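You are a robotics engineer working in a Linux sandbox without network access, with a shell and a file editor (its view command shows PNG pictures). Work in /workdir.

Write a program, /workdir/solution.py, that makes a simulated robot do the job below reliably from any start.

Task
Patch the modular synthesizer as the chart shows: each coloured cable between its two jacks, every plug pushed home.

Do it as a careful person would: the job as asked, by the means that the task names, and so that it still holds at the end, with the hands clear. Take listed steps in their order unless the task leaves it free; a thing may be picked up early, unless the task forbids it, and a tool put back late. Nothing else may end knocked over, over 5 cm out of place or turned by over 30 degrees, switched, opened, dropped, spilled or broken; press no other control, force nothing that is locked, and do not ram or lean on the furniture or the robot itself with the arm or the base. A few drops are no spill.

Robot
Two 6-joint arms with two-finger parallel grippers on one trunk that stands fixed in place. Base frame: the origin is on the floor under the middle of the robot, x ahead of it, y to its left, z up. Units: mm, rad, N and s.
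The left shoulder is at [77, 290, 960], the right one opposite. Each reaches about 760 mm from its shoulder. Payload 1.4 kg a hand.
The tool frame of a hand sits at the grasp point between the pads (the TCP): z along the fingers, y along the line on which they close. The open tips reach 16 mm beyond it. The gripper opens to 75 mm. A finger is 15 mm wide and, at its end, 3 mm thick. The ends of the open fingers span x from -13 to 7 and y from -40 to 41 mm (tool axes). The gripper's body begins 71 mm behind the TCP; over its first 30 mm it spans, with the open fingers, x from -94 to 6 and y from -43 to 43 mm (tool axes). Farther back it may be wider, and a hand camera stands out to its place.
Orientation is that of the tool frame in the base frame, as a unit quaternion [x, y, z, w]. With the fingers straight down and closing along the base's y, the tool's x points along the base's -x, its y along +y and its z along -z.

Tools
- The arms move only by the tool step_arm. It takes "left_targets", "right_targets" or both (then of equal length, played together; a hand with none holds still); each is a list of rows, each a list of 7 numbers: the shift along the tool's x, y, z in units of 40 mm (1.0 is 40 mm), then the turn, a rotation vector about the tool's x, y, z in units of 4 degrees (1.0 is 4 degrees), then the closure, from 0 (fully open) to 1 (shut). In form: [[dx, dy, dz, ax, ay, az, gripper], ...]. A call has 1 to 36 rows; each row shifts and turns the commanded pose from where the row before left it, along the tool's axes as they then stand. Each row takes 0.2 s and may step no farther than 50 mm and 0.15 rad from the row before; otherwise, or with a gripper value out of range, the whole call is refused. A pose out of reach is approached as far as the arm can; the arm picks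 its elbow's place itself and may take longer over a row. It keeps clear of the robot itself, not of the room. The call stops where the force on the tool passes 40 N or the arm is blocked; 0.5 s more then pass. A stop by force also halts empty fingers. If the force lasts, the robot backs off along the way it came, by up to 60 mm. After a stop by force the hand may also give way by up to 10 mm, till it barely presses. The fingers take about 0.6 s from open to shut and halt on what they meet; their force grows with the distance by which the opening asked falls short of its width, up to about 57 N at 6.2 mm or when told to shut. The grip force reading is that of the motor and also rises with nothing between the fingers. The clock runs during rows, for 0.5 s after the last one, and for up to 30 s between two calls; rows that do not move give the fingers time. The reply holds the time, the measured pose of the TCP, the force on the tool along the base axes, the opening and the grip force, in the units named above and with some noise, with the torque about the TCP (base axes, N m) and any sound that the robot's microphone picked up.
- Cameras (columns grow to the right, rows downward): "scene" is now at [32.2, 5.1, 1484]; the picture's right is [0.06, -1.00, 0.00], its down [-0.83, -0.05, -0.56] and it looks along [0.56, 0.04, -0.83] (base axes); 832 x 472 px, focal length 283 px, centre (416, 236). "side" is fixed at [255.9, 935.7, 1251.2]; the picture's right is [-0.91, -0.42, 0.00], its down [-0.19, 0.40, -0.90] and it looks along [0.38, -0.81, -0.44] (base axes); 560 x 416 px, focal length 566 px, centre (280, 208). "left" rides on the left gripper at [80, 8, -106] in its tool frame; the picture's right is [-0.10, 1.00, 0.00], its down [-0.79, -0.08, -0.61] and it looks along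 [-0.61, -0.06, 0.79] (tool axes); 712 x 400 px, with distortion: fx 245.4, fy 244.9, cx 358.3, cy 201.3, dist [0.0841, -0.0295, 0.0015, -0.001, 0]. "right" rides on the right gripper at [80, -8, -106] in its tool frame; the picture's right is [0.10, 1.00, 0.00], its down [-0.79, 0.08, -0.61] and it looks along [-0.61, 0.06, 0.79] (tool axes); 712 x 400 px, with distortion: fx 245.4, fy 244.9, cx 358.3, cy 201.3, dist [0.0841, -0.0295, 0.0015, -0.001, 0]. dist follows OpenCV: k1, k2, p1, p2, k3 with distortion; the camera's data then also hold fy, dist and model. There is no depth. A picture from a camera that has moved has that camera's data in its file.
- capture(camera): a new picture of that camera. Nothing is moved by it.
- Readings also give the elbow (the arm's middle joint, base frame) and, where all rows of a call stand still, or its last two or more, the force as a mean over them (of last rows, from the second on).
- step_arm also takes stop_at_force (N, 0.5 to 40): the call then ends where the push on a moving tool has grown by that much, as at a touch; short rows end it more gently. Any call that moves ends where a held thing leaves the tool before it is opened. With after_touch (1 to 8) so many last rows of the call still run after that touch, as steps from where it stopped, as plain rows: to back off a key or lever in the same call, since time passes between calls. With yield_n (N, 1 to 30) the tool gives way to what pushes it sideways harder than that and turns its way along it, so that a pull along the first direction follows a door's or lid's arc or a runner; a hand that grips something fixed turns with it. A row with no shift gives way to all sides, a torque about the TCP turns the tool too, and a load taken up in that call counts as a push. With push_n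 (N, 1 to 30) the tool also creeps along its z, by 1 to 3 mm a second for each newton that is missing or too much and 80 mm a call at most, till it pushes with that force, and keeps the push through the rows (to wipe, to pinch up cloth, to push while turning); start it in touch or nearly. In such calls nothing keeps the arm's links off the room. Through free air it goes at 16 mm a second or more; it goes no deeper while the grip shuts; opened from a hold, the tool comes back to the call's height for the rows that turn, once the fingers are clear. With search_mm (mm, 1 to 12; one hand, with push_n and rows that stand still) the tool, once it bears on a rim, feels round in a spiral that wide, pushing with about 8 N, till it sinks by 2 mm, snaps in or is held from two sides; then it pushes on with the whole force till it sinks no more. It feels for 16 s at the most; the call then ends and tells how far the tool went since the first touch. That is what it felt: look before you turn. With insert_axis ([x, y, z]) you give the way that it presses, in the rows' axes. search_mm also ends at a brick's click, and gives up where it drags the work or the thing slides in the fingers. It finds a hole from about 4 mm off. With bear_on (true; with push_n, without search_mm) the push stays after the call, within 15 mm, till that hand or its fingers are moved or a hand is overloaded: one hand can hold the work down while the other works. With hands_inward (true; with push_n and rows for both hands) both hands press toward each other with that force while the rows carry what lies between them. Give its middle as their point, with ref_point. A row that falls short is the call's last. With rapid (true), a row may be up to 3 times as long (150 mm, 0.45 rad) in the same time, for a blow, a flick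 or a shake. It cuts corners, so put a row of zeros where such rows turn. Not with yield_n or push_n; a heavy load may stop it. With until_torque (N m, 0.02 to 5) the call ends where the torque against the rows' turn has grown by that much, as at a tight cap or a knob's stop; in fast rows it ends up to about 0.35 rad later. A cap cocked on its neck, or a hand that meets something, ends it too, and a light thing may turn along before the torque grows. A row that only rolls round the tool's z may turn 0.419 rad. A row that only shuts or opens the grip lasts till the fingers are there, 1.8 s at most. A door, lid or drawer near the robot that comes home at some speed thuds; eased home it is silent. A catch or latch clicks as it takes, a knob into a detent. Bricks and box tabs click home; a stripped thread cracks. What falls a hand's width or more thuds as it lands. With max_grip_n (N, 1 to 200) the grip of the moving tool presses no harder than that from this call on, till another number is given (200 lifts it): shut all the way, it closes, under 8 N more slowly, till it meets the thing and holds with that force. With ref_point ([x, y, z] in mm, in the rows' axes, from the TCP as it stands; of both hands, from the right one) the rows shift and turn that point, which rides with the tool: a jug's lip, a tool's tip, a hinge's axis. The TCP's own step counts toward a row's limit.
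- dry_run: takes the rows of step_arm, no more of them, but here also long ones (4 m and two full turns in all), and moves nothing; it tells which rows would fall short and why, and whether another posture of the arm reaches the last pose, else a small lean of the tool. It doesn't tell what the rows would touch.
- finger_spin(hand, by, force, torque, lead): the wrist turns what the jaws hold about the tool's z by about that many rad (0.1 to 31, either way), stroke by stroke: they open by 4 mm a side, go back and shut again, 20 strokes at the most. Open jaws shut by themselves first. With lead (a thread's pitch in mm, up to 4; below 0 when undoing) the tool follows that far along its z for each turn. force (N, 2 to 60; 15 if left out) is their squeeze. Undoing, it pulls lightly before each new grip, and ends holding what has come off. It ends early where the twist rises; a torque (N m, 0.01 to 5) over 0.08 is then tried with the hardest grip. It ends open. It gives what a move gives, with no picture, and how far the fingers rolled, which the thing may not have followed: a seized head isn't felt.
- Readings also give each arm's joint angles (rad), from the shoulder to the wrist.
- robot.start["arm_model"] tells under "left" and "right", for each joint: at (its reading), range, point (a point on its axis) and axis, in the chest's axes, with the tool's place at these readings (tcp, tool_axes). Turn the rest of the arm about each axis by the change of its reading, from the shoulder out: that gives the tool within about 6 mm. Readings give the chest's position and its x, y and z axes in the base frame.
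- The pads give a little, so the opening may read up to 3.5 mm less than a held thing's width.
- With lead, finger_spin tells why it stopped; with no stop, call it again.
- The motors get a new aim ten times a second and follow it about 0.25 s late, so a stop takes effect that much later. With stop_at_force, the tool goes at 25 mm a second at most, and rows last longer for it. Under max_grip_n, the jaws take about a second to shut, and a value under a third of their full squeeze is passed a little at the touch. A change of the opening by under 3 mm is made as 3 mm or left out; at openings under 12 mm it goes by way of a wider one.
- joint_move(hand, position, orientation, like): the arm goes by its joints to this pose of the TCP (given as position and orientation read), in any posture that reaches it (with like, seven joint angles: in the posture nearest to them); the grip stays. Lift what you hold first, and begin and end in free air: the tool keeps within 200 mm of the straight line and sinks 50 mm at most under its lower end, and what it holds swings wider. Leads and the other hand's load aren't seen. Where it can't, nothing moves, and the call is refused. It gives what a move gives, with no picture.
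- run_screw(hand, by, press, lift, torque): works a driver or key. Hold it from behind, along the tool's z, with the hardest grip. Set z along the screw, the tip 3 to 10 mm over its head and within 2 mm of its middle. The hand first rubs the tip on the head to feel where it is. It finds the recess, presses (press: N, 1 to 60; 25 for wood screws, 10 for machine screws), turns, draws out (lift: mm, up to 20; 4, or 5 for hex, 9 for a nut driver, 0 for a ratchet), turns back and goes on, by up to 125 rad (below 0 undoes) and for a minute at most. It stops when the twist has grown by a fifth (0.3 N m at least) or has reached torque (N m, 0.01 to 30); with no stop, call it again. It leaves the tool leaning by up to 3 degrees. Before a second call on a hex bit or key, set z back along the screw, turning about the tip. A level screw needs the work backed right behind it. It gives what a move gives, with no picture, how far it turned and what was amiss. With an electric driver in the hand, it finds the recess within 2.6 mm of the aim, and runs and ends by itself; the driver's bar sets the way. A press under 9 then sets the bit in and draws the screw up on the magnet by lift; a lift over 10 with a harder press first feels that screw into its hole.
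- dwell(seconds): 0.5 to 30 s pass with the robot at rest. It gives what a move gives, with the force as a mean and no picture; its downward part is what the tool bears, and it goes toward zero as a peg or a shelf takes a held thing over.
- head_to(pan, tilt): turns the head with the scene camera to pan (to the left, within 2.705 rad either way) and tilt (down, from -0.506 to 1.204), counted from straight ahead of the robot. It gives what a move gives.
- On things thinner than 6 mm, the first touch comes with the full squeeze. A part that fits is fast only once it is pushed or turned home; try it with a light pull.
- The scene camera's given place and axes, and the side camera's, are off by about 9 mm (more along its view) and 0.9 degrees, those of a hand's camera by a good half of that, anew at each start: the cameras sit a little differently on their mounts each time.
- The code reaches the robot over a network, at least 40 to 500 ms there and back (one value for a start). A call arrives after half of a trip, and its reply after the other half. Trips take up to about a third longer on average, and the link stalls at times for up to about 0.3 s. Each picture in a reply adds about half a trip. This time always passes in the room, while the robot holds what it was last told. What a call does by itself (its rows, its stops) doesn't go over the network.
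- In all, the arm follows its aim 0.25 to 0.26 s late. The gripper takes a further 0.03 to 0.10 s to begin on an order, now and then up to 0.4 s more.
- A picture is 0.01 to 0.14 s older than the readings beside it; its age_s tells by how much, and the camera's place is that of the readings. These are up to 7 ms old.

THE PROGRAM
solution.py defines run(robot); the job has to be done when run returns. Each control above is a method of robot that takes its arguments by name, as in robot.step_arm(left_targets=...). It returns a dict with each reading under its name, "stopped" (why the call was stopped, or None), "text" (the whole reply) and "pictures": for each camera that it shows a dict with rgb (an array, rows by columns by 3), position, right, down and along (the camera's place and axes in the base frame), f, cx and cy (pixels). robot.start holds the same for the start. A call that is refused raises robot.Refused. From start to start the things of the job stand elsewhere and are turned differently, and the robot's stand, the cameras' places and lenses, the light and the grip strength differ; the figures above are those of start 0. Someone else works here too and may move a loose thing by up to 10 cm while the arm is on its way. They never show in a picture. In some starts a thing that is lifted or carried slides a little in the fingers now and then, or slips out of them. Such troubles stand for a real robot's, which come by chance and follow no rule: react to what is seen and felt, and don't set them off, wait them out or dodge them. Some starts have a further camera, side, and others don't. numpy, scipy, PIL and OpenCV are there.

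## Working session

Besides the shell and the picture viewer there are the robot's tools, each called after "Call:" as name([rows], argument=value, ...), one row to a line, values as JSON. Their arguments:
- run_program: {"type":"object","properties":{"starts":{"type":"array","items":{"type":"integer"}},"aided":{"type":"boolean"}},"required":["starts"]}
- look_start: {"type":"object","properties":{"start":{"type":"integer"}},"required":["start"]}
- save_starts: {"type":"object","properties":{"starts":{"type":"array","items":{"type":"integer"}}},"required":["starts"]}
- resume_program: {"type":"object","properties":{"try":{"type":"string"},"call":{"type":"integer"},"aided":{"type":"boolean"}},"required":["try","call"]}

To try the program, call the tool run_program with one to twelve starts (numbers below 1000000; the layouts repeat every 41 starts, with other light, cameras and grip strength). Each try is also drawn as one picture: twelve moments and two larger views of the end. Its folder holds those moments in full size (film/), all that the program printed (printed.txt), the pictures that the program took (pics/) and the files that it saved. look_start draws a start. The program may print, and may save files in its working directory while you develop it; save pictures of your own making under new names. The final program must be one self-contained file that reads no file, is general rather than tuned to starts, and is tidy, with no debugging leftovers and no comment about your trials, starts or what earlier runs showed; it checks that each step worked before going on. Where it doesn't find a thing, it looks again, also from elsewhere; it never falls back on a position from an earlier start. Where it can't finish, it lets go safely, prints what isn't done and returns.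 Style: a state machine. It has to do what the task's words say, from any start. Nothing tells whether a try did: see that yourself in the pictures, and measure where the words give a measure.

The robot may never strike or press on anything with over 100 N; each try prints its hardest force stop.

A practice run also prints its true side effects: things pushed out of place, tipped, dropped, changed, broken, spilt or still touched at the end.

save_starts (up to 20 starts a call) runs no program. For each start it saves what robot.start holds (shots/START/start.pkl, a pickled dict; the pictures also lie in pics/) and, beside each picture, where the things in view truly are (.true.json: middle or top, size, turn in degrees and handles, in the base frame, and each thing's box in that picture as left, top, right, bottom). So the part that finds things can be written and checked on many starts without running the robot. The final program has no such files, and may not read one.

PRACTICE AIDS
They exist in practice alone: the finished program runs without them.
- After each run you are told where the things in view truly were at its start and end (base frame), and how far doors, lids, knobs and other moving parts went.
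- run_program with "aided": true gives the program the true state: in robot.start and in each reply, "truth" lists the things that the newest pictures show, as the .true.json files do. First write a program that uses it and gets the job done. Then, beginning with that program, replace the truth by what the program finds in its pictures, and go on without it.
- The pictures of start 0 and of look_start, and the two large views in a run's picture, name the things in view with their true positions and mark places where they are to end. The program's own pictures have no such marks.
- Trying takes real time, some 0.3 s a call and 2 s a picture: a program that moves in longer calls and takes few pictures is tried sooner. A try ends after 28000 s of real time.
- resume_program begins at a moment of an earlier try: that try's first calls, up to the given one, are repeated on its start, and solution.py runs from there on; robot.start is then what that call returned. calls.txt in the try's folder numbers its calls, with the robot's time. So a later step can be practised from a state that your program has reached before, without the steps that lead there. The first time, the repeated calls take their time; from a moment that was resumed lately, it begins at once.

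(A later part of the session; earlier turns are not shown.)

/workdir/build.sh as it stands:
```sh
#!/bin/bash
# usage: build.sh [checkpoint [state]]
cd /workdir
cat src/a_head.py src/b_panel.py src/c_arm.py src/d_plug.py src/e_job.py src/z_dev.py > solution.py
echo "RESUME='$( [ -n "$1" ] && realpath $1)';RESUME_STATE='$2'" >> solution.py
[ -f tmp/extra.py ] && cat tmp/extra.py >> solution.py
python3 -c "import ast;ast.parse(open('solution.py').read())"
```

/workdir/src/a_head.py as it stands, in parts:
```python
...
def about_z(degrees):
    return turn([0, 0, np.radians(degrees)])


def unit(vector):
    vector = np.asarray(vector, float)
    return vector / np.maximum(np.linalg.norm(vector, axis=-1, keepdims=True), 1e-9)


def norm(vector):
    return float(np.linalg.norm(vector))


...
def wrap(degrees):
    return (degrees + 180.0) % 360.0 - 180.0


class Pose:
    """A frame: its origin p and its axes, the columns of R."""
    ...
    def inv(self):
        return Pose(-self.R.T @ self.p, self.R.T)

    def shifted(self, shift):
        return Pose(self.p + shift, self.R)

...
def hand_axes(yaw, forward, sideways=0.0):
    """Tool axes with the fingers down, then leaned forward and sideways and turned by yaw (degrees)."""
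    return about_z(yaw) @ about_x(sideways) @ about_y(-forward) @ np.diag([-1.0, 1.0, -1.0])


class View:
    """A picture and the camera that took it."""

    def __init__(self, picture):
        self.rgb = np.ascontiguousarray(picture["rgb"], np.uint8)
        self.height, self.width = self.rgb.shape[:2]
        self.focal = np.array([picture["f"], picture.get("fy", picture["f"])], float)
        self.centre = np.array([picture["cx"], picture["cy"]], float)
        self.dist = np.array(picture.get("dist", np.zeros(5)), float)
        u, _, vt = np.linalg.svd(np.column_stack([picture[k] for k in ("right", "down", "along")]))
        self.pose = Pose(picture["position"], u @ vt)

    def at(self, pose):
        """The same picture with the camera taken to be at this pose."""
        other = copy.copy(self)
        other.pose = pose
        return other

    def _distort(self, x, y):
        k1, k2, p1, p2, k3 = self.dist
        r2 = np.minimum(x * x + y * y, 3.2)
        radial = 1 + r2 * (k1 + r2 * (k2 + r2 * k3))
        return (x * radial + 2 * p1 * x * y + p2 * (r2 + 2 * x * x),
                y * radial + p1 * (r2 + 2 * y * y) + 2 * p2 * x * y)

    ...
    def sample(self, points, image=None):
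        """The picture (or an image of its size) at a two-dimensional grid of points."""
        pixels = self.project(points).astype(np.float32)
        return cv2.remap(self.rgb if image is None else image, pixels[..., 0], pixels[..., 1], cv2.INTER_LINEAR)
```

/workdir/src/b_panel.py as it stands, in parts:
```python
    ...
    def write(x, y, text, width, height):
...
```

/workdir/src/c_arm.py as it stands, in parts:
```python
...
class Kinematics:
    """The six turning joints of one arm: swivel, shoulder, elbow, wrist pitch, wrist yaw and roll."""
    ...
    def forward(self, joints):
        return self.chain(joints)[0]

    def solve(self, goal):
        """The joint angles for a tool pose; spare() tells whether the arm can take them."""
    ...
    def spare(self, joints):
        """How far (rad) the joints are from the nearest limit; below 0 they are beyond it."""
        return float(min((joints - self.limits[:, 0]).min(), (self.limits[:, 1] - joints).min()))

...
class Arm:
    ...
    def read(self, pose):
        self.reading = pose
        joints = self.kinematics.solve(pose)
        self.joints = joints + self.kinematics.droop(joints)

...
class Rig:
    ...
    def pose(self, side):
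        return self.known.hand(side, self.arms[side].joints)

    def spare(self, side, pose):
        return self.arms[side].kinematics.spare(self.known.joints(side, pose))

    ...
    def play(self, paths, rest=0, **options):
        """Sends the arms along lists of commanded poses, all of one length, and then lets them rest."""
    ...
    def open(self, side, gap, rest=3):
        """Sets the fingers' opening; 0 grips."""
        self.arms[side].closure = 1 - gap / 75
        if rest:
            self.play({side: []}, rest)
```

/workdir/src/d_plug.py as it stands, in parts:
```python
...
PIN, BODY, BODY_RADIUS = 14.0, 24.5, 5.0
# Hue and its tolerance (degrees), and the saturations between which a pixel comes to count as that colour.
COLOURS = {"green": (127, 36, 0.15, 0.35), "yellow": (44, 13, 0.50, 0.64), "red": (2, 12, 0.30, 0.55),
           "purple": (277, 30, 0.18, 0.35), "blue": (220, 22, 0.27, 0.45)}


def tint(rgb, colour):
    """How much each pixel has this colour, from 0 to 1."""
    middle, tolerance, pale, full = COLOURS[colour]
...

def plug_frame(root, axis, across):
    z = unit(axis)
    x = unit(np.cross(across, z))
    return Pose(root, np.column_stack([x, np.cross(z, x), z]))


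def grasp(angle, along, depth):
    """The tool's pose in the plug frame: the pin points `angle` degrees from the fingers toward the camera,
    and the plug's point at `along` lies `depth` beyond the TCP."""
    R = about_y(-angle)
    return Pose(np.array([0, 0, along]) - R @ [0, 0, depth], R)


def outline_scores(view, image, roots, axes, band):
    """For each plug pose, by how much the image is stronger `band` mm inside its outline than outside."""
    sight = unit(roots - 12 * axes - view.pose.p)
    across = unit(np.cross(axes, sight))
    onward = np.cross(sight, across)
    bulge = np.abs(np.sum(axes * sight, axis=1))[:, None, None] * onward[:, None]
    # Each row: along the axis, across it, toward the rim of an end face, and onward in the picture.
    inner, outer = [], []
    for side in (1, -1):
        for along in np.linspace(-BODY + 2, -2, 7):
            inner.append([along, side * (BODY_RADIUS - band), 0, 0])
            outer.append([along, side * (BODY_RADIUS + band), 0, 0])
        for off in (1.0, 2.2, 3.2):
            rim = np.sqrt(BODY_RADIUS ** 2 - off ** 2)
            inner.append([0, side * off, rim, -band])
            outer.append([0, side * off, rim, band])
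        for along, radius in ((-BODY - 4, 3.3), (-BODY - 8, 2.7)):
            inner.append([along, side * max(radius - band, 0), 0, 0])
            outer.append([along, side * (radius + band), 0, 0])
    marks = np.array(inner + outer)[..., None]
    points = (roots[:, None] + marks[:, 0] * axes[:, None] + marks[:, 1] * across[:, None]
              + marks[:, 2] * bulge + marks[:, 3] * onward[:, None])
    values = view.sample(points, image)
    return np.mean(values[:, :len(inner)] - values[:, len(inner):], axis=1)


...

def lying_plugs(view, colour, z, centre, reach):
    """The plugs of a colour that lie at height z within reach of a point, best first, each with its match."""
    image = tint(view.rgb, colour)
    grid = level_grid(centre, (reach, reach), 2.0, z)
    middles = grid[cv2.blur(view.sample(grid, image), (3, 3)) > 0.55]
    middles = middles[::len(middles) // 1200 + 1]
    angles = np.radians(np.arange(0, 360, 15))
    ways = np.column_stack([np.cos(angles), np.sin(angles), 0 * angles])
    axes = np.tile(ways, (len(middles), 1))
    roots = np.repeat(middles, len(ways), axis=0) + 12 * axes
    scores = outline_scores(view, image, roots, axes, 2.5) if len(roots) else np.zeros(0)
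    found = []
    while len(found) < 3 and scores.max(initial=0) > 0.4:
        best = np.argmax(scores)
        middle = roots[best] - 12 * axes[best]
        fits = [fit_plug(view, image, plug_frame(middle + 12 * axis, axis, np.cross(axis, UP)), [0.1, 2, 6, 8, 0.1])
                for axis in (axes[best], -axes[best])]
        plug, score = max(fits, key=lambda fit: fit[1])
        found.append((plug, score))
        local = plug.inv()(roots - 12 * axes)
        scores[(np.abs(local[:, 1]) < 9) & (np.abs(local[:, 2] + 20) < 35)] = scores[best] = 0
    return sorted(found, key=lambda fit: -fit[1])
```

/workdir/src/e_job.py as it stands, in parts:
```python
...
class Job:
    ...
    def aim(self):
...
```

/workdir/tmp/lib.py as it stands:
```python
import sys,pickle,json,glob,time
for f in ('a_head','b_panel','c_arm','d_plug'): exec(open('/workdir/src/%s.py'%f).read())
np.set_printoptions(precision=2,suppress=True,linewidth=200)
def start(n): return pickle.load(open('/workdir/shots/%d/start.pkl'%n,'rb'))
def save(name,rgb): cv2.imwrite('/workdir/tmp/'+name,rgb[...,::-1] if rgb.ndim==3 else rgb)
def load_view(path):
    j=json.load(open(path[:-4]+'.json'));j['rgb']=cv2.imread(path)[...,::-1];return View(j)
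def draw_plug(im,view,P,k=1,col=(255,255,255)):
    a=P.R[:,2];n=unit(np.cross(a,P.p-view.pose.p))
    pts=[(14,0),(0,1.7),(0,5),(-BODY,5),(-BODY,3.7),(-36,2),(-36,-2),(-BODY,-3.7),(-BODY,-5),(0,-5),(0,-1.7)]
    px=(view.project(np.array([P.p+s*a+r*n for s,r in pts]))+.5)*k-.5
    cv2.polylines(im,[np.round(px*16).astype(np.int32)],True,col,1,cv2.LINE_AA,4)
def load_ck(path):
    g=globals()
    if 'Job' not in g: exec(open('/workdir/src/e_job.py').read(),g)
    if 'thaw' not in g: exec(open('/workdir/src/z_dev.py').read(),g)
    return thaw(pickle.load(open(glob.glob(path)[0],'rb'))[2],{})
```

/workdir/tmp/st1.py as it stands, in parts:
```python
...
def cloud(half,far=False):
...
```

```bash
cd /workdir && cut -c1-420 runs/018_start3/printed.txt
```

```text
[96 t0 w0] ===== push
[96 t0 w0] ---- (2, 0) 4
[101 t185 w4] above root [ 2.15  0.21 17.1 ] axis [ 0.   -0.01 -1.  ] [0.5 0.  1.1] 8.8
   #102 step_arm {'push_n': 15, 'search_mm': 4, 'insert_axis': [0.4172251726221517, -0.006268036360320601, 0.9087815287793877]} ['the left tool went since the first touch: [0.3, 0.4, -0.2]']
[102 t203 w17] pushed root [ 2.56  0.57 13.02] axis [ 0.02 -0.03 -1.  ] [-0.9 -0.6 10.5] 8.8
[103 t204 w18] pull root [-2.53  3.12 16.94] axis [ 0.01 -0.02 -1.  ] [ 0.7 -0.6 -1.3] 8.8
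[104 t206 w20] pull root [-1.    2.88 26.22] axis [ 0.   -0.02 -1.  ] [-0.1 -0.4 -1.2] 8.8
[105 t207 w21] pull root [-1.3   2.88 36.41] axis [ 0.01 -0.02 -1.  ] [ 0.8 -0.9 -2.2] 8.8
[107 t207 w22]    truth-est [ 0.16 -1.52 -0.52] in plug frame [-0.22 -1.5   0.56] [0.53 0.31]
[107 t207 w22] ---- (0, 2) 4
[112 t215 w28] above root [ 0.16  2.35 16.61] axis [-0.01  0.02 -1.  ] [ 3.4 -0.5 -0.9] 8.8
   #113 step_arm {'push_n': 15, 'search_mm': 4, 'insert_axis': [0.4172251726221517, -0.006268036360320601, 0.9087815287793877]} ['the left tool went since the first touch: [0.8, -0.3, -0.2]']
[113 t233 w42] pushed root [-2.96  2.29 12.69] axis [-0.01  0.03 -1.  ] [1.  0.8 8.8] 8.8
[114 t234 w43] pull root [-4.64  3.34 17.15] axis [-0.01  0.03 -1.  ] [-0.4 -0.6 -1.9] 8.8
[115 t236 w44] pull root [-3.65  2.74 27.84] axis [-0.01  0.02 -1.  ] [ 0.4 -0.8 -2.5] 8.8
[116 t237 w45] pull root [-4.42  3.91 38.12] axis [-0.01  0.02 -1.  ] [-0.3  0.2 -2.4] 8.8
[118 t237 w46]    truth-est [ 0.2  -2.85 -0.  ] in plug frame [-0.28 -2.84 -0.07] [-0.11 -4.3 ]
[118 t237 w46] ---- (-3, 0) 4
[122 t244 w50] above root [-2.75 -0.15 16.75] axis [-0.01 -0.   -1.  ] [-0.9  0.3 -0.4] 8.8
   #123 step_arm {'push_n': 15, 'search_mm': 4, 'insert_axis': [0.4172251726221517, -0.006268036360320601, 0.9087815287793877]} ['the left tool went since the first touch: [0.4, -0.3, 0.0]']
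[123 t262 w63] pushed root [-4.29 -0.52 13.2 ] axis [-0.02  0.   -1.  ] [-0.4 -0.3  8.3] 8.8
[124 t263 w64] pull root [-2.59 -0.85 19.07] axis [-0.01 -0.   -1.  ] [-0.3  0.8 -1.4] 8.8
[125 t264 w65] pull root [-2.82 -1.11 28.76] axis [-0.01 -0.   -1.  ] [-0.2  0.2 -1.3] 8.8
[126 t266 w66] pull root [-4.59 -1.06 39.03] axis [-0.01 -0.   -1.  ] [ 0.2 -0.1 -1.9] 8.8
[128 t266 w67]    truth-est [ 0.6  -0.51 -0.1 ] in plug frame [-0.61 -0.49  0.1 ] [-0.11 -1.86]
[128 t266 w67] ---- (0, -3) 6
[133 t274 w72] above root [ 1.09 -3.49 16.6 ] axis [ 0.01 -0.01 -1.  ] [ 0.5  0.7 -1.7] 8.8
   #134 step_arm {'push_n': 15, 'search_mm': 6, 'insert_axis': [0.4172251726221517, -0.006268036360320601, 0.9087815287793877]} ['the left tool went since the first touch: [-0.2, 0.0, -8.0]', 'heard: snap', 'stopped in row 10 (left hand): it sank and bears again, or is held from two sides; the commanded pose is now the measured one']
[134 t278 w75] pushed root [-0.59 -1.74 -0.68] axis [ 0.01 -0.   -1.  ] [-3.6  0.1  3.7] 8.8
[135 t279 w76] pull root [-0.2  -1.72  3.61] axis [ 0.01 -0.   -1.  ] [ 3.1 -0.2 -8.8] 8.8
   #136 step_arm {} ['heard: pop']
[136 t281 w77] pull root [-0.87 -1.35 15.28] axis [ 0.01 -0.   -1.  ] [ 1.2 -0.4 -2.3] 8.8
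[137 t282 w78] pull root [-1.31 -1.06 25.56] axis [ 0.01 -0.   -1.  ] [ 0.3  0.2 -0.8] 8.8
[139 t282 w80]    truth-est [ 0.04 -1.26 -0.28] in plug frame [-0.08 -1.26  0.28] [ 0.71 -0.88]
[139 t282 w80] ---- (4, 0) 6
[144 t290 w85] above root [ 3.39  0.35 16.2 ] axis [-0. -0. -1.] [-0.1  0.4 -1.4] 8.8
   #145 step_arm {'push_n': 15, 'search_mm': 6, 'insert_axis': [0.4172251726221517, -0.006268036360320601, 0.9087815287793877]} ['the left tool went since the first touch: [-2.3, -1.8, -14.0]', 'heard: snap', 'stopped in row 10 (left hand): it sank and bears again, or is held from two sides; the commanded pose is now the measured one']
[145 t304 w97] pushed root [-0.56 -1.74 -0.66] axis [ 0.01  0.02 -1.  ] [-3.7  0.   6.3] 8.8
   #146 step_arm {} ['heard: thud', 'stopped in row 3 (right hand): the held thing left the tool; the commanded pose is now the measured one']
[146 t306 w98] pull root [-0.47 -1.73  3.24] axis [ 0.01  0.02 -1.  ] [ 1.5  0.  -5. ] 8.8
   #147 step_arm {} ['heard: pop']
[147 t307 w100] pull root [-0.14 -1.83 11.94] axis [ 0.01  0.02 -1.  ] [-0.1  0.3 -2.2] 8.8
[148 t309 w101] pull root [-0.06 -2.03 22.22] axis [ 0.01  0.02 -1.  ] [-0.6 -0.5 -1.1] 8.8
[150 t309 w103]    truth-est [ 0.1 -1.4 -0.2] in plug frame [-0.15 -1.4   0.18] [ 0.83 -1.88]
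[150 t309 w103] ---- (0, 4) 8
[155 t316 w108] above root [ 2.32  2.77 17.84] axis [ 0. -0. -1.] [-2.9  0.5  0.3] 8.8
   #156 step_arm {'push_n': 15, 'search_mm': 8, 'insert_axis': [0.4172251726221517, -0.006268036360320601, 0.9087815287793877]} ['the left tool went since the first touch: [-0.8, -1.9, -0.2]']
[156 t334 w123] pushed root [ 0.13  0.88 13.06] axis [ 0.04  0.04 -1.  ] [2.  1.3 6.2] 8.8
[157 t335 w124] pull root [-9.21 -5.08 16.09] axis [ 0.    0.01 -1.  ] [-0.5  0.8 -2.2] 8.8
[158 t337 w125] pull root [-9.33 -5.53 26.18] axis [ 0.    0.01 -1.  ] [-0.3 -0.8 -2.3] 8.8
[159 t338 w126] pull root [-8.44 -5.4  34.67] axis [ 0.    0.01 -1.  ] [ 0.4  0.2 -0.8] 8.8
[161 t338 w128]    truth-est [ 0.7  -0.62 -0.45] in plug frame [-0.72 -0.59  0.45] [ 0.51 -2.37]
[161 t338 w128] ---- (-5, 0) 8
[166 t346 w133] above root [-4.21 -0.07 16.66] axis [ 0.   -0.01 -1.  ] [ 2.5 -1.4 -1.5] 8.8
   #167 step_arm {'push_n': 15, 'search_mm': 8, 'insert_axis': [0.4172251726221517, -0.006268036360320601, 0.9087815287793877]} ['the left tool went since the first touch: [2.2, 0.3, 0.1]']
[167 t364 w147] pushed root [-2.92  0.58 12.53] axis [ 0.01 -0.07 -1.  ] [-6.6 -1.1 12.9] 8.8
[168 t365 w149] pull root [-2.25  9.91 17.22] axis [ 0.01 -0.02 -1.  ] [ 1.5 -0.6 -1.8] 8.8
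[169 t367 w150] pull root [-1.61  9.73 27.02] axis [ 0.01 -0.02 -1.  ] [ 1.  -0.3 -2.6] 8.8
[170 t368 w151] pull root [-0.72  9.05 37.3 ] axis [ 0.01 -0.02 -1.  ] [ 0.5  0.3 -1.3] 8.8
[172 t368 w152]    truth-est [ 0.37 -1.73 -0.3 ] in plug frame [-0.43 -1.71  0.34] [ 0.93 -1.05]
[172 t368 w152] ---- (5, -2) 12
[177 t376 w158] above root [ 6.93 -2.14 16.64] axis [ 0.01  0.01 -1.  ] [ 1.5 -0.1 -1.6] 8.8
   #178 step_arm {'push_n': 15, 'search_mm': 12, 'insert_axis': [0.4172251726221517, -0.006268036360320601, 0.9087815287793877]} ['the left tool went since the first touch: [3.1, -6.1, -0.3]']
[178 t394 w173] pushed root [ 9.04 -7.31 12.95] axis [ 0.06  0.02 -1.  ] [2.2 0.  4. ] 8.8
[179 t395 w174] pull root [-0.95 -7.9  16.96] axis [ 0.01  0.01 -1.  ] [-0.4 -0.7 -1.9] 8.8
[180 t397 w175] pull root [-1.37 -7.82 26.55] axis [ 0.01  0.01 -1.  ] [-0.3  0.2 -1.1] 8.8
[181 t398 w176] pull root [-1.11 -7.35 36.54] axis [ 0.01  0.01 -1.  ] [-0.2 -0.4 -1.7] 8.8
[183 t398 w178]    truth-est [ 0.76 -2.26 -0.23] in plug frame [-0.82 -2.24  0.22] [ 0.95 -1.53]
[183 t398 w178] ---- (0, 0) 4
[188 t406 w183] above root [ 1.25 -0.43 16.97] axis [ 0.   -0.01 -1.  ] [ 0.6 -0.1  0.2] 8.8
   #189 step_arm {'push_n': 15, 'search_mm': 4, 'insert_axis': [0.4172251726221517, -0.006268036360320601, 0.9087815287793877]} ['the left tool went since the first touch: [0.0, 0.7, -2.1]']
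[189 t424 w198] pushed root [0.24 0.75 2.92] axis [-0.   -0.03 -1.  ] [-5.2 -0.8  7.6] 8.8
[190 t426 w200] pull root [0.64 0.84 9.1 ] axis [-0.   -0.02 -1.  ] [-0.1 -0.9 -4.8] 8.8
[191 t427 w201] pull root [ 4.27  3.7  20.24] axis [ 0.01 -0.01 -1.  ] [ 1.3  0.7 -1.9] 8.8
[192 t428 w202] pull root [ 5.81  2.95 29.94] axis [ 0.02 -0.01 -1.  ] [ 1.   1.  -1.2] 8.8
[194 t428 w203]    truth-est [ 0.14 -1.12  0.03] in plug frame [-0.18 -1.11 -0.01] [ 1.03 -0.38]
```

```bash
cd /workdir && cat > tmp/extra.py <<'EOF'
VERBOSE = False
def push(self):
    rig = self.rig; L = rig.arms["left"]; K = L.kinematics
    rig.play({"left": [L.aim.shifted([0,0,10*i]) for i in range(1,5)]}, 1)
    base = K.solve(L.aim); rec = []
    def go(q, n=1, rest=0):
        a = K.solve(L.aim)
        r = rig.play({"left": [K.forward(a + (q - a) * (i + 1) / n) for i in range(n)]}, rest)
        rec.append((q, K.solve(L.reading), np.array(r["left_joint angles"]), n, rest))
    for d in (0.004, 0.008, 0.012, 0.016, 0.02, 0.03, 0.04, 0.038, 0.036, 0.034, 0.032, 0.03, 0.028, 0.026, 0.024, 0.022, 0.02, 0.016, 0.012, 0.008, 0.004, 0.0, -0.01,-0.02):
        go(base + d)
    go(base - 0.02, 1, 5)
    rnd = np.random.default_rng(0)
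    for i in range(36):
        go(base + rnd.normal(size=6) * 0.012, (1, 3)[i % 2], (0, 0, 1, 1, 3, 3)[i % 6])
    pickle.dump(rec, open("rec.pk", "wb"))
Job.push = push
EOF
./build.sh runs/016_start3/ck_096*
```

```text
(no output)
```

Call:
resume_program(try="runs/016_start3", call=96)

```text
start 3: the program ran to its end; ended at 262 s after 62 calls; force stops 0; side effects: modular green a is still touched; modular green cable is still touched; picture: runs/019_start3/film.png
truly, at the start (base frame, mm): yellow synth cable middle [476.0, -87.0, 751.0]; yellow mini plug middle [367.0, -61.0, 754.0], turned -94.0 degrees; yellow mini plug middle [364.0, -97.0, 754.0], turned -94.0 degrees; red synth cable middle [471.0, -157.0, 751.0]; red mini plug middle [361.0, -131.0, 754.0], turned -94.0 degrees; red mini plug middle [359.0, -167.0, 754.0], turned -94.0 degrees; blue synth cable middle [461.0, -297.0, 751.0]; blue mini plug middle [351.0, -271.0, 754.0], turned -94.0 degrees; blue mini plug middle [349.0, -307.0, 754.0], turned -94.0 degrees; green synth cable middle [481.0, -18.0, 751.0]; green mini plug middle [372.0, 8.0, 754.0], turned -94.0 degrees; green mini plug middle [369.0, -27.0, 754.0], turned -94.0 degrees; purple synth cable middle [466.0, -227.0, 751.0]; purple mini plug middle [356.0, -201.0, 754.0], turned -94.0 degrees; purple mini plug middle [354.0, -237.0, 754.0], turned -94.0 degrees; modular gain knob middle [499.0, 143.0, 796.0], turned to 218.0 degrees (shut 0.0, open 270.0)
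truly, at the end (base frame, mm): yellow synth cable middle [476.0, -87.0, 751.0]; yellow mini plug middle [367.0, -61.0, 754.0], turned -94.0 degrees; yellow mini plug middle [364.0, -97.0, 754.0], turned -94.0 degrees; red synth cable middle [471.0, -157.0, 751.0]; red mini plug middle [362.0, -131.0, 754.0], turned -94.0 degrees; red mini plug middle [359.0, -167.0, 754.0], turned -94.0 degrees; blue synth cable middle [461.0, -297.0, 751.0]; blue mini plug middle [351.0, -271.0, 754.0], turned -94.0 degrees; blue mini plug middle [349.0, -307.0, 754.0], turned -94.0 degrees; green synth cable middle [478.0, 232.0, 826.0]; green mini plug middle [418.0, 226.0, 849.0], turned -16.0 degrees; green mini plug middle [371.0, 224.0, 759.0], turned 21.0 degrees; purple synth cable middle [466.0, -227.0, 751.0]; purple mini plug middle [356.0, -201.0, 754.0], turned -94.0 degrees; purple mini plug middle [354.0, -237.0, 754.0], turned -94.0 degrees; modular decay knob middle [501.0, 209.0, 796.0], turned to 181.0 degrees (shut 0.0, open 270.0)
truly, parts that move: modular gain knob turns from 0 (shut) to 270 (open) degrees: 218 at the start, 218 to 218 on the way, 218 at the end; modular decay knob turns from 0 (shut) to 270 (open) degrees: 181 at the start, 181 to 181 on the way, 181 at the end
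[96 t0 w0] ===== push
   #157 step_arm {} ['stopped in row 3 (right hand): the held thing left the tool; the commanded pose is now the measured one']
```

```bash
cd /workdir && python3 -c "
import pickle,numpy as np
np.set_printoptions(precision=1,suppress=True,linewidth=200)
rec=pickle.load(open('runs/019_start3/rec.pk','rb'))
p=rec[0]
for r in rec:
    print('cmd',(r[0]-p[0])*1000,'moved',(r[1]-p[1])*1000,'lag',(r[0]-r[1])*1000,r[3:]);p=r
"
```

```text
cmd [0. 0. 0. 0. 0. 0.] moved [0. 0. 0. 0. 0. 0.] lag [ -0.2   7.8 -11.5  23.4  12.3  -8.5] (1, 0)
cmd [4. 4. 4. 4. 4. 4.] moved [6.3 1.6 0.1 7.  2.5 2.1] lag [-2.5 10.2 -7.6 20.4 13.9 -6.5] (1, 0)
cmd [4. 4. 4. 4. 4. 4.] moved [2.3 3.5 5.1 1.9 0.9 0.5] lag [-0.8 10.7 -8.7 22.5 17.  -3. ] (1, 0)
cmd [4. 4. 4. 4. 4. 4.] moved [ 0.5  8.3 -2.3  8.3 -0.1  1.1] lag [ 2.7  6.4 -2.4 18.2 21.1 -0.2] (1, 0)
cmd [4. 4. 4. 4. 4. 4.] moved [10.3  4.1  8.1  3.8  9.8  0.9] lag [-3.6  6.3 -6.5 18.4 15.3  3. ] (1, 0)
cmd [10. 10. 10. 10. 10. 10.] moved [10.9  3.7 12.2  4.   6.   6.7] lag [-4.5 12.6 -8.7 24.5 19.4  6.3] (1, 0)
cmd [10. 10. 10. 10. 10. 10.] moved [ 7.1 10.9  7.3 13.9  4.8  7.9] lag [-1.6 11.7 -6.1 20.5 24.6  8.4] (1, 0)
cmd [-2. -2. -2. -2. -2. -2.] moved [ 2.   1.2 -2.2  5.5  2.2  3.8] lag [-5.6  8.5 -5.8 13.  20.4  2.5] (1, 0)
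cmd [-2. -2. -2. -2. -2. -2.] moved [-3.2  0.7 -2.8  2.2  1.2 -1.4] lag [-4.4  5.8 -5.1  8.8 17.2  1.9] (1, 0)
cmd [-2. -2. -2. -2. -2. -2.] moved [-3.4 -2.6  1.8 -1.3 -0.1  0.5] lag [-2.9  6.4 -8.9  8.1 15.3 -0.6] (1, 0)
cmd [-2. -2. -2. -2. -2. -2.] moved [-0.6  1.3 -3.2 -0.1  0.1 -0.8] lag [-4.3  3.1 -7.7  6.2 13.1 -1.9] (1, 0)
cmd [-2. -2. -2. -2. -2. -2.] moved [-3.1 -2.  -1.9 -0.6 -1.9 -1. ] lag [-3.1  3.  -7.8  4.8 13.1 -2.9] (1, 0)
cmd [-2. -2. -2. -2. -2. -2.] moved [-2.8 -3.   3.1 -8.3  1.2  0.6] lag [ -2.4   4.  -12.9  11.2   9.8  -5.5] (1, 0)
cmd [-2. -2. -2. -2. -2. -2.] moved [-2.4  1.4 -9.   0.9 -1.3 -0.5] lag [-2.   0.6 -6.   8.3  9.1 -7. ] (1, 0)
cmd [-2. -2. -2. -2. -2. -2.] moved [-2.7 -2.5 -1.1 -1.2 -4.1 -2.2] lag [-1.3  1.1 -6.9  7.5 11.3 -6.8] (1, 0)
cmd [-2. -2. -2. -2. -2. -2.] moved [-2.1 -7.4 -0.8 -0.4 -0.9 -0.4] lag [-1.1  6.5 -8.1  5.9 10.2 -8.4] (1, 0)
cmd [-2. -2. -2. -2. -2. -2.] moved [-0.7  1.2 -2.4  1.3  0.1  1.3] lag [ -2.4   3.3  -7.7   2.7   8.1 -11.7] (1, 0)
cmd [-4. -4. -4. -4. -4. -4.] moved [-3.7 -3.2 -5.2 -0.3 -3.5 -1.3] lag [ -2.7   2.5  -6.4  -1.1   7.6 -14.4] (1, 0)
cmd [-4. -4. -4. -4. -4. -4.] moved [-0.5 -3.9 -4.6 -1.6  1.5 -1.3] lag [ -6.2   2.4  -5.8  -3.5   2.1 -17.1] (1, 0)
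cmd [-4. -4. -4. -4. -4. -4.] moved [-3.2 -3.3 -4.6 -3.1 -4.2 -7. ] lag [ -7.    1.7  -5.2  -4.4   2.3 -14.1] (1, 0)
cmd [-4. -4. -4. -4. -4. -4.] moved [ -8.2 -10.    0.6  -8.5  -7.1  -1.4] lag [ -2.9   7.8  -9.8   0.1   5.4 -16.7] (1, 0)
cmd [-4. -4. -4. -4. -4. -4.] moved [-1.7 -2.  -2.5 -4.5 -4.1 -5.3] lag [ -5.1   5.7 -11.3   0.6   5.5 -15.3] (1, 0)
cmd [-10. -10. -10. -10. -10. -10.] moved [-13.   -5.7 -18.7   0.4  -9.5  -9.8] lag [ -2.1   1.4  -2.6  -9.8   5.  -15.6] (1, 0)
cmd [-10. -10. -10. -10. -10. -10.] moved [ -7.5 -12.7  -3.2 -14.7 -10.  -10.4] lag [ -4.6   4.1  -9.4  -5.1   4.9 -15.1] (1, 0)
cmd [0. 0. 0. 0. 0. 0.] moved [ 0.5 -0.7 -0.8 -0.5  0.  -1.6] lag [ -5.1   4.7  -8.6  -4.6   4.9 -13.6] (1, 5)
cmd [21.5 18.4 27.7 21.3 13.6 24.3] moved [16.  15.6 19.3  2.8  3.2  4.2] lag [ 0.4  7.6 -0.2 13.8 15.3  6.6] (1, 0)
cmd [ 14.1  13.  -16.1 -16.4  -1.1  -3.8] moved [ 15.2  11.7 -10.   -2.3  -0.9  -1.1] lag [-0.6  8.8 -6.3 -0.4 15.1  3.9] (3, 0)
cmd [-43.5 -14.   -6.5   6.4   0.9  -4.3] moved [-44.9  -7.5  -5.   -1.4  -0.   -0.1] lag [ 0.7  2.3 -7.9  7.4 16.1 -0.3] (1, 1)
cmd [32.8 15.1 13.4 25.2 -1.5  8. ] moved [33.3  8.3 10.4 16.  -1.8  0. ] lag [ 0.3  9.2 -4.8 16.6 16.5  7.7] (3, 1)
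cmd [  5.9 -11.4  -7.4 -27.5   2.5  -1.6] moved [ 7.5 -3.6 -4.8 -9.9  3.   2.1] lag [-1.3  1.4 -7.4 -1.  15.9  4. ] (1, 3)
cmd [-23.   -3.6   7.   17.6   8.1   1.6] moved [-21.2  -9.9   9.1  -0.5   5.7  -0. ] lag [-3.1  7.7 -9.6 17.  18.3  5.7] (3, 3)
cmd [  4.3   1.   11.3  11.4 -17.7  13.9] moved [ 2.7  1.1  5.1 14.1 -3.5 14.5] lag [-1.5  7.5 -3.4 14.4  4.1  5.1] (1, 0)
cmd [ 24.   10.9  -6.2 -21.7  32.6   5.4] moved [21.5  3.2  2.3 -7.6 14.6  5.9] lag [  1.   15.2 -11.9   0.3  22.1   4.5] (3, 0)
cmd [  5.5   6.4   1.1 -10.7 -17.5 -15.6] moved [  7.4   4.9   0.5 -12.1  -1.5  -0.7] lag [ -1.   16.7 -11.3   1.6   6.  -10.4] (1, 1)
cmd [-37.1 -11.    0.9  22.9 -14.2 -15.8] moved [-36.5  -2.9   1.6  -0.  -12.5 -11.2] lag [ -1.6   8.6 -12.   24.5   4.3 -15. ] (3, 1)
cmd [ 10.2 -18.8  15.7 -14.3  18.2   4.8] moved [  9.  -11.6   6.5   3.1   2.4   0.2] lag [ -0.4   1.5  -2.7   7.1  20.1 -10.4] (1, 3)
cmd [ 24.2  29.9 -13.3 -20.5  -3.3  11.3] moved [30.  19.1 -8.4 -6.1  4.   0.6] lag [-6.1 12.2 -7.7 -7.3 12.8  0.3] (3, 3)
cmd [ -7.  -23.3  14.3  10.6  -8.6   3. ] moved [ -5.9 -15.   11.7  -1.1  -2.5   0.6] lag [-7.1  3.9 -5.1  4.5  6.7  2.7] (1, 0)
cmd [-11.5  31.4 -19.6   8.2   3.4 -24.3] moved [-12.1  24.6 -16.    2.    0.9  -3.7] lag [ -6.5  10.8  -8.7  10.8   9.2 -17.9] (3, 0)
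cmd [-15.9 -16.5   4.7  23.1  -4.5  33.4] moved [-20.6  -7.7   0.2  17.7  -2.5   7. ] lag [-1.9  2.  -4.2 16.2  7.2  8.5] (1, 1)
cmd [ 11.9  11.3 -12.2 -24.4  12.1  -7.9] moved [ 11.1   3.2 -11.9   0.6   2.1   2.2] lag [-1.1 10.1 -4.5 -8.7 17.2 -1.6] (3, 1)
cmd [  5.4 -25.9 -10.9  -8.    3.   -0.5] moved [  4.6 -20.6 -11.6 -11.4   1.7  -1.6] lag [-0.3  4.8 -3.9 -5.4 18.5 -0.5] (1, 3)
cmd [ -3.9  -5.9  26.6   1.5 -14.6  -4.4] moved [-2.2 -3.4 22.  -2.4 -3.   1.2] lag [-1.9  2.3  0.7 -1.6  6.9 -6.1] (3, 3)
cmd [-25.   17.5 -17.5  16.7   7.6  -5. ] moved [-22.   12.7 -15.3   2.7   0.7  -1.6] lag [-5.   7.1 -1.5 12.4 13.8 -9.5] (1, 0)
cmd [ 35.3 -13.7  24.    7.4  11.   11.6] moved [ 28.2 -12.6  28.7   2.8   1.7   1.9] lag [ 2.2  6.  -6.1 17.  23.2  0.2] (3, 0)
cmd [  1.1  19.2 -16.1 -25.8 -11.7 -23.2] moved [  4.   14.1 -10.7 -12.    0.8  -6.9] lag [ -0.7  11.1 -11.6   3.1  10.6 -16.1] (1, 1)
cmd [-26.5  -7.   -7.7   4.8 -10.9  12.5] moved [-19.8  -1.5 -11.9  -1.2  -2.    0.6] lag [-7.4  5.6 -7.4  9.1  1.8 -4.3] (3, 1)
cmd [21.4 12.8  6.7 24.9 29.3 10.6] moved [14.1  9.2  1.9 23.8 10.2  1.1] lag [-0.1  9.1 -2.6 10.1 20.9  5.2] (1, 3)
cmd [-32.7  -1.1   4.2  -7.4 -12.4  -9.2] moved [-28.3  -0.3   3.9   0.2  -3.2  -2.9] lag [-4.5  8.3 -2.3  2.6 11.7 -1.1] (3, 3)
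cmd [ 32.2 -19.1 -26.9  -6.4 -14.1   8.4] moved [ 31.3 -16.4 -19.1  -3.4  -8.9   3. ] lag [ -3.6   5.7 -10.1  -0.4   6.5   4.3] (1, 0)
cmd [ -7.3   5.3  12.6  -4.8   9.5 -30.8] moved [ -9.7   1.5   8.7  -3.5   0.2 -11.5] lag [ -1.2   9.5  -6.1  -1.7  15.8 -15. ] (3, 0)
cmd [  7.1  -2.3  -4.  -22.7   6.3  14.3] moved [  4.1   0.6  -6.4 -17.2   0.2  -1. ] lag [ 1.8  6.6 -3.8 -7.1 21.9  0.3] (1, 1)
cmd [-10.   -1.6  36.   28.2  -5.1 -14.3] moved [-5.4 -1.4 31.9  8.9  0.9  0.1] lag [ -2.9   6.4   0.3  12.2  15.9 -14. ] (3, 1)
cmd [26.1 13.8 -9.   1.2 10.  22.3] moved [21.2 11.7 -5.2  2.5  3.7  2.4] lag [ 2.1  8.5 -3.4 10.9 22.1  5.9] (1, 3)
cmd [-12.4 -12.8 -30.5  11.8 -34.2  -7.3] moved [ -9.1 -10.8 -17.9   2.8 -18.9  -1.9] lag [ -1.2   6.4 -16.   19.9   6.9   0.4] (3, 3)
cmd [ -9.8 -10.7  25.  -14.8  18.    9.1] moved [-7.1 -8.  16.7  0.6  4.6  6.6] lag [-3.9  3.8 -7.6  4.5 20.2  2.9] (1, 0)
cmd [ -3.3  29.2  -3.1  -3.3 -18.1 -21.9] moved [-2.6 24.3  0.2 -2.2 -2.8 -3.3] lag [ -4.6   8.7 -11.    3.4   4.9 -15.7] (3, 0)
cmd [ 18.8 -17.3  -7.6  25.4   7.9   8.7] moved [16.3 -9.4 -9.3  8.1  0.9 -0.7] lag [-2.1  0.8 -9.4 20.7 11.9 -6.3] (1, 1)
cmd [-18.7   7.6  -4.6 -27.1  -3.9  15.8] moved [-20.8   2.   -6.   -6.3  -2.9   0.1] lag [-0.   6.5 -7.9 -0.1 11.   9.4] (3, 1)
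cmd [ 15.3 -12.8   9.9  -8.2  13.6   7.8] moved [14.1 -5.4  0.5 -3.1  4.8 10.7] lag [ 1.2 -0.9  1.5 -5.2 19.7  6.5] (1, 3)
cmd [ -8.   33.4 -11.4  22.5   3.3  -9.7] moved [-7.1 31.1 -8.8 15.5  2.5 -0.2] lag [ 0.3  1.5 -1.1  1.8 20.6 -3. ] (3, 3)
```

```bash
cd /workdir && cat tmp/st1.py; echo ------; cat tmp/st2.py; python3 - <<'EOF'
import json,glob
t=json.load(open(glob.glob('/workdir/shots/3/**/*scene*.true.json',recursive=True)[0]))
t=t if isinstance(t,list) else t.get('things',t)
for x in t:
    if 'plug' not in x['name'] and 'cable' not in x['name']: print(x)
EOF
```

```text
exec(open('/workdir/tmp/lib.py').read())
from scipy.spatial import cKDTree
s=start(0)
K={h:Kinematics(s['arm_model'][h],np.array([0,0,960.])) for h in ('left','right')}
def cloud(half,far=False):
    P=[]
    for d in (0,5,10,20,30,40,50,60,70,78):
        if far and d<30: continue
        xm=-5-.7*d-(max(d-50,0)/28)**2*34;t=3+(d/78)**1.5*29
        for x in np.linspace(xm,7,2+int((7-xm)/10)):
            for y in (half,half+t): P+=[[x,y,16-d],[x,-y,16-d]]
    for x in np.linspace(-94,10,9):
        for y in np.linspace(-50,50,9):
            for z in (-66,-85,-101): P.append([x,y,z])
    for z in np.arange(-110,-230,-15):
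        for a in np.arange(0,6.28,.6): P.append([-44+32*np.cos(a),32*np.sin(a),z])
    for x in range(-10,80,10): P.append([x,0,-120])
    for x in (72,88,104):
        for y in (-18,0,18):
            for z in (-100,-115,-130): P.append([x,y,z])
    return np.array(P,float)
def grasp(beta,along,depth):
    # tool pose in plug frame (z = pin direction, origin pin root); pin at beta from tool z toward tool x
    R=about_y(-beta);return Pose(np.array([0,0,along])-R@[0,0,depth],R)
def margin(k,q): return min((q-k.limits[:,0]).min(),(k.limits[:,1]-q).min(),(q[2]-.3)/2)
if __name__=='__main__':
  print('pin in tool',grasp(25,0,0).inv().R[:,2])
  for phi in (0,20,35):
    GR=grasp(90+phi,10,10);CR=cKDTree(GR(cloud(2)));CRf=cKDTree(GR(cloud(2,True)))
    for psi in (0,30,45,60,90,120,150,180):
        line=[]
        for beta in (15,25,35,60,90,120):
            GL=Pose(R=about_z(psi))@grasp(beta,-14,8)
            line.append('%4.0f/%3.0f'%(CR.query(GL(cloud(12)))[0].min(),CRf.query(GL(cloud(12,True)))[0].min()))
        print(phi,psi,*line)
------
exec(open('/workdir/tmp/st1.py').read().split("if __name__")[0])
import itertools
CL=cloud(12)[::3]
for p in ([400,-50,900],[420,100,900],[440,220,900],[330,200,930]):
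 for phi,betas in ((25,(25,)),(0,(25,)),(25,(25,60,90)),(25,(25,70,115))):
  GR=grasp(90+phi,10,10);res=[]
  for yaw,th,sd in itertools.product(range(0,121,15),range(20,101,10),(-40,-20,0,20,40)):
    R=hand_axes(yaw,th)@about_z(sd);Rp=R@GR.R.T;G=Pose(p,Rp)
    qr=K['right'].solve(G@GR);mr=K['right'].spare(qr)
    if mr<.1: continue
    for psi in ((-150,-120,-90,-60,60,90,120,150,180) if phi else (0,180,160,-160)):
      if len(betas)>1 and abs(psi)<90: continue
      Ts=[G@Pose(R=about_z(psi))@grasp(b,-14,8) for b in betas]
      ml=min(K['left'].spare(K['left'].solve(T)) for T in Ts)
      if ml<.05: continue
      res.append((round(min(ml,mr),2),yaw,th,sd,psi,Rp[:,2],Ts[0].R[:,2],Ts[0].R[:,0],int((G@GR)(CL)[:,2].min()-p[2]),int(min(T(CL)[:,2].min() for T in Ts)-p[2])))
  res.sort(key=lambda r:-r[0]);print(p,phi,betas,len(res))
  for r in res[:4]: print('   ',*r)
{'name': 'modular gain knob', 'centre': [499.0, 143.0, 796.0], 'handles': [[499.0, 143.0, 797.0]], 'moves': 'turns', 'axis': [0.0, 0.0, -1.0], 'pivot': [499.0, 143.0, 789.0], 'now': 218.0, 'shut_open': [0.0, 270.0]}
```

```bash
cd /workdir && python3 tmp/st1.py; ls shots/3 shots/3/pics; python3 - <<'EOF'
import json,glob
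for f in glob.glob('/workdir/shots/3/**/*.true.json',recursive=True):
  t=json.load(open(f))
  t=t if isinstance(t,list) else t.get('things',t)
  print(f,[x['name'] for x in t if 'plug' not in x['name'] and 'cable' not in x['name']])
EOF
```

```text
pin in tool [0.42 0.   0.91]
0 0    6/ 12    3/  3    4/  4    1/  1    2/  2    0/  0
0 30    2/ 12    3/  6    1/  1    2/  2    2/  2    1/  1
0 45    2/ 15    2/ 10    2/  4    2/  2    2/  2    1/  2
0 60    1/ 14    1/ 11    2/  4    1/  2    2/  3    2/  3
0 90    3/ 16    1/ 14    2/ 13    3/ 11    2/ 10    3/  5
0 120    2/ 16    1/ 21    2/ 22    2/ 23    2/ 24    1/ 18
0 150    2/ 12    0/ 25    2/ 29    1/ 34    2/ 37    2/ 30
0 180    7/ 22    7/ 30    6/ 34    6/ 42    7/ 46    6/ 40
20 0    8/ 33    8/ 28    8/ 11    4/  4    1/  1    0/  0
20 30    5/ 29    5/ 24    5/  7    2/  2    2/  2    0/  0
20 45    6/ 29    5/ 25    4/ 22    6/  8    2/  2    1/  1
20 60    5/ 28    6/ 25    5/ 22    5/ 11    4/  4    2/  2
20 90    6/ 29    5/ 27    5/ 25    5/ 19    5/ 14    2/  8
20 120    6/ 33    5/ 33    4/ 33    6/ 33    5/ 29    6/ 20
20 150    7/ 35    7/ 38    6/ 41    5/ 45    7/ 42    8/ 33
20 180   10/ 38   10/ 42    9/ 47    8/ 53    9/ 50    9/ 41
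35 0   10/ 42    9/ 38    9/ 34    1/  1    3/  3    0/  0
35 30    7/ 38    7/ 35    8/ 29    5/  5    2/  2    2/  2
35 45    7/ 38    6/ 34    6/ 31    9/ 22    3/  3    2/  2
35 60    7/ 37    7/ 34    6/ 31    7/ 22   10/ 11    2/  2
35 90    7/ 38    7/ 36    6/ 34    7/ 27   10/ 19    5/ 11
35 120    8/ 42    7/ 42    6/ 42    7/ 39   10/ 33    8/ 23
35 150   10/ 44    9/ 47    8/ 50    7/ 51   10/ 44   10/ 34
35 180   10/ 47    9/ 52    9/ 55    9/ 59   11/ 52   10/ 41
shots/3:
pics
start.pkl

shots/3/pics:
000_left.json
000_left.png
000_left.true.json
000_right.json
000_right.png
000_right.true.json
000_scene.json
000_scene.png
000_scene.true.json
000_side.json
000_side.png
000_side.true.json
/workdir/shots/3/pics/000_side.true.json ['modular gain knob']
/workdir/shots/3/pics/000_scene.true.json ['modular gain knob']
/workdir/shots/3/pics/000_right.true.json ['modular gain knob']
/workdir/shots/3/pics/000_left.true.json ['modular gain knob']
```

```bash
cd /workdir && cp src/e_job.py tmp/e_job_v1.py && python3 - <<'EOF'
import re
p='/workdir/src/d_plug.py';s=open(p).read()
a=s.index('def outline_scores');b=s.index('def lying_plugs')
s=s[:a]+'''def outline_marks(band, whole):
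    """Points just inside a plug's outline, then as many just outside it; of its front end alone unless `whole`.
    Each row: along the axis, across it, toward the rim of an end face, and onward in the picture."""
    inner, outer = [], []
    for side in (1, -1):
        widths = [(along, BODY_RADIUS) for along in (np.linspace(2 - BODY, -2, 7) if whole else (-0.5, -2, -3.5))]
        for along, radius in widths + [(-BODY - 4, 3.3), (-BODY - 8, 2.7)] * whole:
            inner.append([along, side * max(radius - band, 0), 0, 0])
            outer.append([along, side * (radius + band), 0, 0])
        for off in (1.0, 2.2, 3.2):
            rim = np.sqrt(BODY_RADIUS ** 2 - off ** 2)
            inner.append([0, side * off, rim, -band])
            outer.append([0, side * off, rim, band])
    return np.array(inner + outer)[..., None]


def outline_scores(view, image, roots, axes, band, whole=True):
    """For each plug pose, by how much the image is stronger `band` mm inside its outline than outside."""
    sight = unit(roots - 12 * axes - view.pose.p)
    across = unit(np.cross(axes, sight))
    onward = np.cross(sight, across)
    bulge = np.abs(np.sum(axes * sight, axis=1))[:, None, None] * onward[:, None]
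    marks = outline_marks(band, whole)
    points = (roots[:, None] + marks[:, 0] * axes[:, None] + marks[:, 1] * across[:, None]
              + marks[:, 2] * bulge + marks[:, 3] * onward[:, None])
    inside, outside = np.split(view.sample(points, image), 2, axis=1)
    return np.mean(inside - outside, axis=1)


def fit_plug(views, colour, guess, spread, whole=True):
    """The pose near a guess at which a plug best matches the views, and its poorest match among them (0 to 1).
    `spread` is the doubt in the guess: along its three axes (mm) and about its x and y (degrees)."""
    def poses(draws):
        offsets = draws * spread
        about = np.radians(offsets[:, 3:])
        axes = np.column_stack([np.sin(about[:, 1]), -np.sin(about[:, 0]), np.cos(about).prod(axis=1)])
        return guess(offsets[:, :3]), unit(axes) @ guess.R.T

    def matches(draws, band):
        return np.array([outline_scores(view, view.tint(colour), *poses(draws), band, whole) for view in views])

    random = np.random.default_rng(0)
    draws = 1.3 * random.normal(size=(4000, 5))
    for band, kept in ((2.5, 100), (2.0, 60), (1.5, 60), (1.2, 60), (1.2, 100)):
        best = draws[np.argsort(0.01 * np.sum(draws ** 2, axis=1) - matches(draws, band).sum(axis=0))[:kept]]
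        jitter = np.minimum(0.3, 0.25 * band * np.array([1, 1, 1, 3, 3]) / spread)
        draws = best[random.integers(kept, size=1500)] + jitter * random.normal(size=(1500, 5))
    draw = best[np.linalg.norm(best - best[0], axis=1) < 2].mean(axis=0, keepdims=True)
    roots, axes = poses(draw)
    return plug_frame(roots[0], axes[0], guess.R[:, 1]), float(matches(draw, 1.5).min())


'''+s[b:]
s=s.replace("    image = tint(view.rgb, colour)\n    grid","    image = view.tint(colour)\n    grid").replace("fit_plug(view, image, plug_frame(middle","fit_plug([view], colour, plug_frame(middle")
# move tint into View
a=s.index('# Hue and its');b=s.index('def plug_frame')
s=s[:a]+'\n\n'+s[b:]
open(p,'w').write(s)
p='/workdir/src/a_head.py';s=open(p).read()
s=s.replace('''class View:
    """A picture''','''# Hue and its tolerance (degrees), and the saturations between which a pixel comes to count as that colour.
COLOURS = {"green": (127, 36, 0.15, 0.35), "yellow": (44, 13, 0.50, 0.64), "red": (2, 12, 0.30, 0.55),
           "purple": (277, 30, 0.18, 0.35), "blue": (220, 22, 0.27, 0.45)}


class View:
    """A picture''')
s=s.replace('''        self.pose = Pose(picture["position"], u @ vt)
''','''        self.pose = Pose(picture["position"], u @ vt)
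        self.tints = {}

    def tint(self, colour):
        """How much each pixel has this colour, from 0 to 1."""
        if colour not in self.tints:
            middle, tolerance, pale, full = COLOURS[colour]
            rgb = cv2.GaussianBlur(self.rgb.astype(np.float32), (0, 0), 0.6)
            hue = cv2.cvtColor(rgb, cv2.COLOR_RGB2HSV)[..., 0]
            saturation = np.ptp(rgb, axis=2) / (rgb.max(axis=2) + 10)
            self.tints[colour] = np.float32(np.clip((saturation - pale) / (full - pale), 0, 1)
                                            * np.clip(2.5 - 2 * np.abs(wrap(hue - middle)) / tolerance, 0, 1))
        return self.tints[colour]
''')
open(p,'w').write(s)
EOF
cat > tmp/st3.py <<'EOF'
exec(open('/workdir/tmp/lib.py').read())
s=start(0)
K={h:Kinematics(s['arm_model'][h],np.array([0,0,960.])) for h in ('left','right')}
HOLD=grasp(25,-17,8)
import itertools
def margin(p,tilt,yaw,pitch,roll,psi=90):
    held=grasp(90+tilt,10.5,11.5).inv()
    R=hand_axes(yaw,pitch)@about_z(roll);pose=Pose(p-R@held.p,R);plug=pose@held@Pose(R=about_z(psi))
    sp=lambda h,P:K[h].spare(K[h].solve(P))
    return min(sp('right',pose),sp('right',pose@Pose([10,0,-50])),*[sp('left',plug@Pose(o)@HOLD) for o in ([0,0,0],[35,0,-12],[60,80,-40])]),plug
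if __name__=='__main__':
  m,plug=margin(np.array([400,0,860.]),25,75,60,0);print(plug.R,(plug@HOLD).R)
  for z in (860,920):
    for x in (330,400,480,560):
        line=[]
        for y in (-230,-150,-50,50,150,220,280,340):
            best=max((round(margin(np.array([x,y,z],float),25,*o)[0],2),o) for o in itertools.product((30,45,60,75,90,105),(45,60,75),(0,)))
            line.append('%5.2f %3d %2d'%(best[0],*best[1][:2]))
        print(z,x,' | '.join(line))
EOF
python3 tmp/st3.py
```

```text
[[-0.97  0.15 -0.21]
 [ 0.26  0.55 -0.79]
 [ 0.   -0.82 -0.57]] [[-0.97  0.15  0.22]
 [-0.1   0.55 -0.83]
 [-0.24 -0.82 -0.52]]
860 330  0.51  60 45 |  0.46  75 60 |  0.41  75 60 |  0.46  75 60 |  0.53  75 60 |  0.57  75 75 |  0.64  90 75 |  0.49  90 75
860 400  0.59  60 45 |  0.51  75 60 |  0.67  75 60 |  0.57  75 75 |  0.60  75 75 |  0.72  90 75 |  0.73  90 75 |  0.31  90 75
860 480  0.58  75 45 |  0.67  75 45 |  0.64  75 60 |  0.64  75 75 |  0.75  75 75 |  0.64  75 75 |  0.41  75 75 | -0.31  75 75
860 560 -0.33  90 45 |  0.30  75 45 |  0.50  75 60 |  0.56  75 60 |  0.58  75 75 |  0.34  75 75 | -0.40  75 75 | -0.74  75 75
920 330  0.59  60 45 |  0.53  60 45 |  0.49  75 60 |  0.54  75 60 |  0.63  75 75 |  0.60  90 75 |  0.58 105 75 |  0.36 105 75
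920 400  0.59  60 45 |  0.69  75 45 |  0.67  75 60 |  0.63  75 75 |  0.72  75 75 |  0.73  90 75 |  0.56  90 75 |  0.26  90 75
920 480  0.38  75 45 |  0.61  75 45 |  0.64  75 60 |  0.64  75 75 |  0.68  75 75 |  0.60  90 75 |  0.21  75 75 | -0.34  75 75
920 560 -0.45  75 45 |  0.25  75 45 |  0.45  75 45 |  0.52  75 60 |  0.40  75 75 |  0.25  75 75 | -0.43  75 75 | -0.77  75 75
```

```bash
cd /workdir && cat > tmp/t20.py <<'EOF'
exec(open('/workdir/tmp/st1.py').read().split("if __name__")[0])
HOLD=grasp(25,-17,8)
for phi in (10,25,35):
    CR=cKDTree(grasp(90+phi,10.5,11.5)(cloud(1)))
    print(phi,[round(CR.query((Pose(R=about_z(90))@Pose(o)@HOLD)(cloud(12)))[0].min()) for o in ([0,0,0],[35,0,-12],[60,-75,-40],[70,-75,-55],[50,-80,-70],[50,-80,-90],[60,80,-40])])
EOF
python3 tmp/t20.py
python3 - <<'EOF'
import pickle
s=pickle.load(open('/workdir/shots/3/start.pkl','rb'));print(s.keys())
EOF
```

```text
10 [4, 25, 2, 12, 9, 28, 96]
25 [9, 31, 22, 34, 38, 57, 97]
35 [11, 35, 39, 53, 59, 78, 98]
dict_keys(['stopped', 'text', 't', 'left_position', 'left_orientation', 'left_force', 'left_moment', 'left_finger_gap', 'left_grasp_force', 'left_joint angles', 'left_elbow', 'right_position', 'right_orientation', 'right_force', 'right_moment', 'right_finger_gap', 'right_grasp_force', 'right_joint angles', 'right_elbow', 'chest position', 'chest axes', 'head pan, tilt', 'pictures', 'arm_model'])
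```

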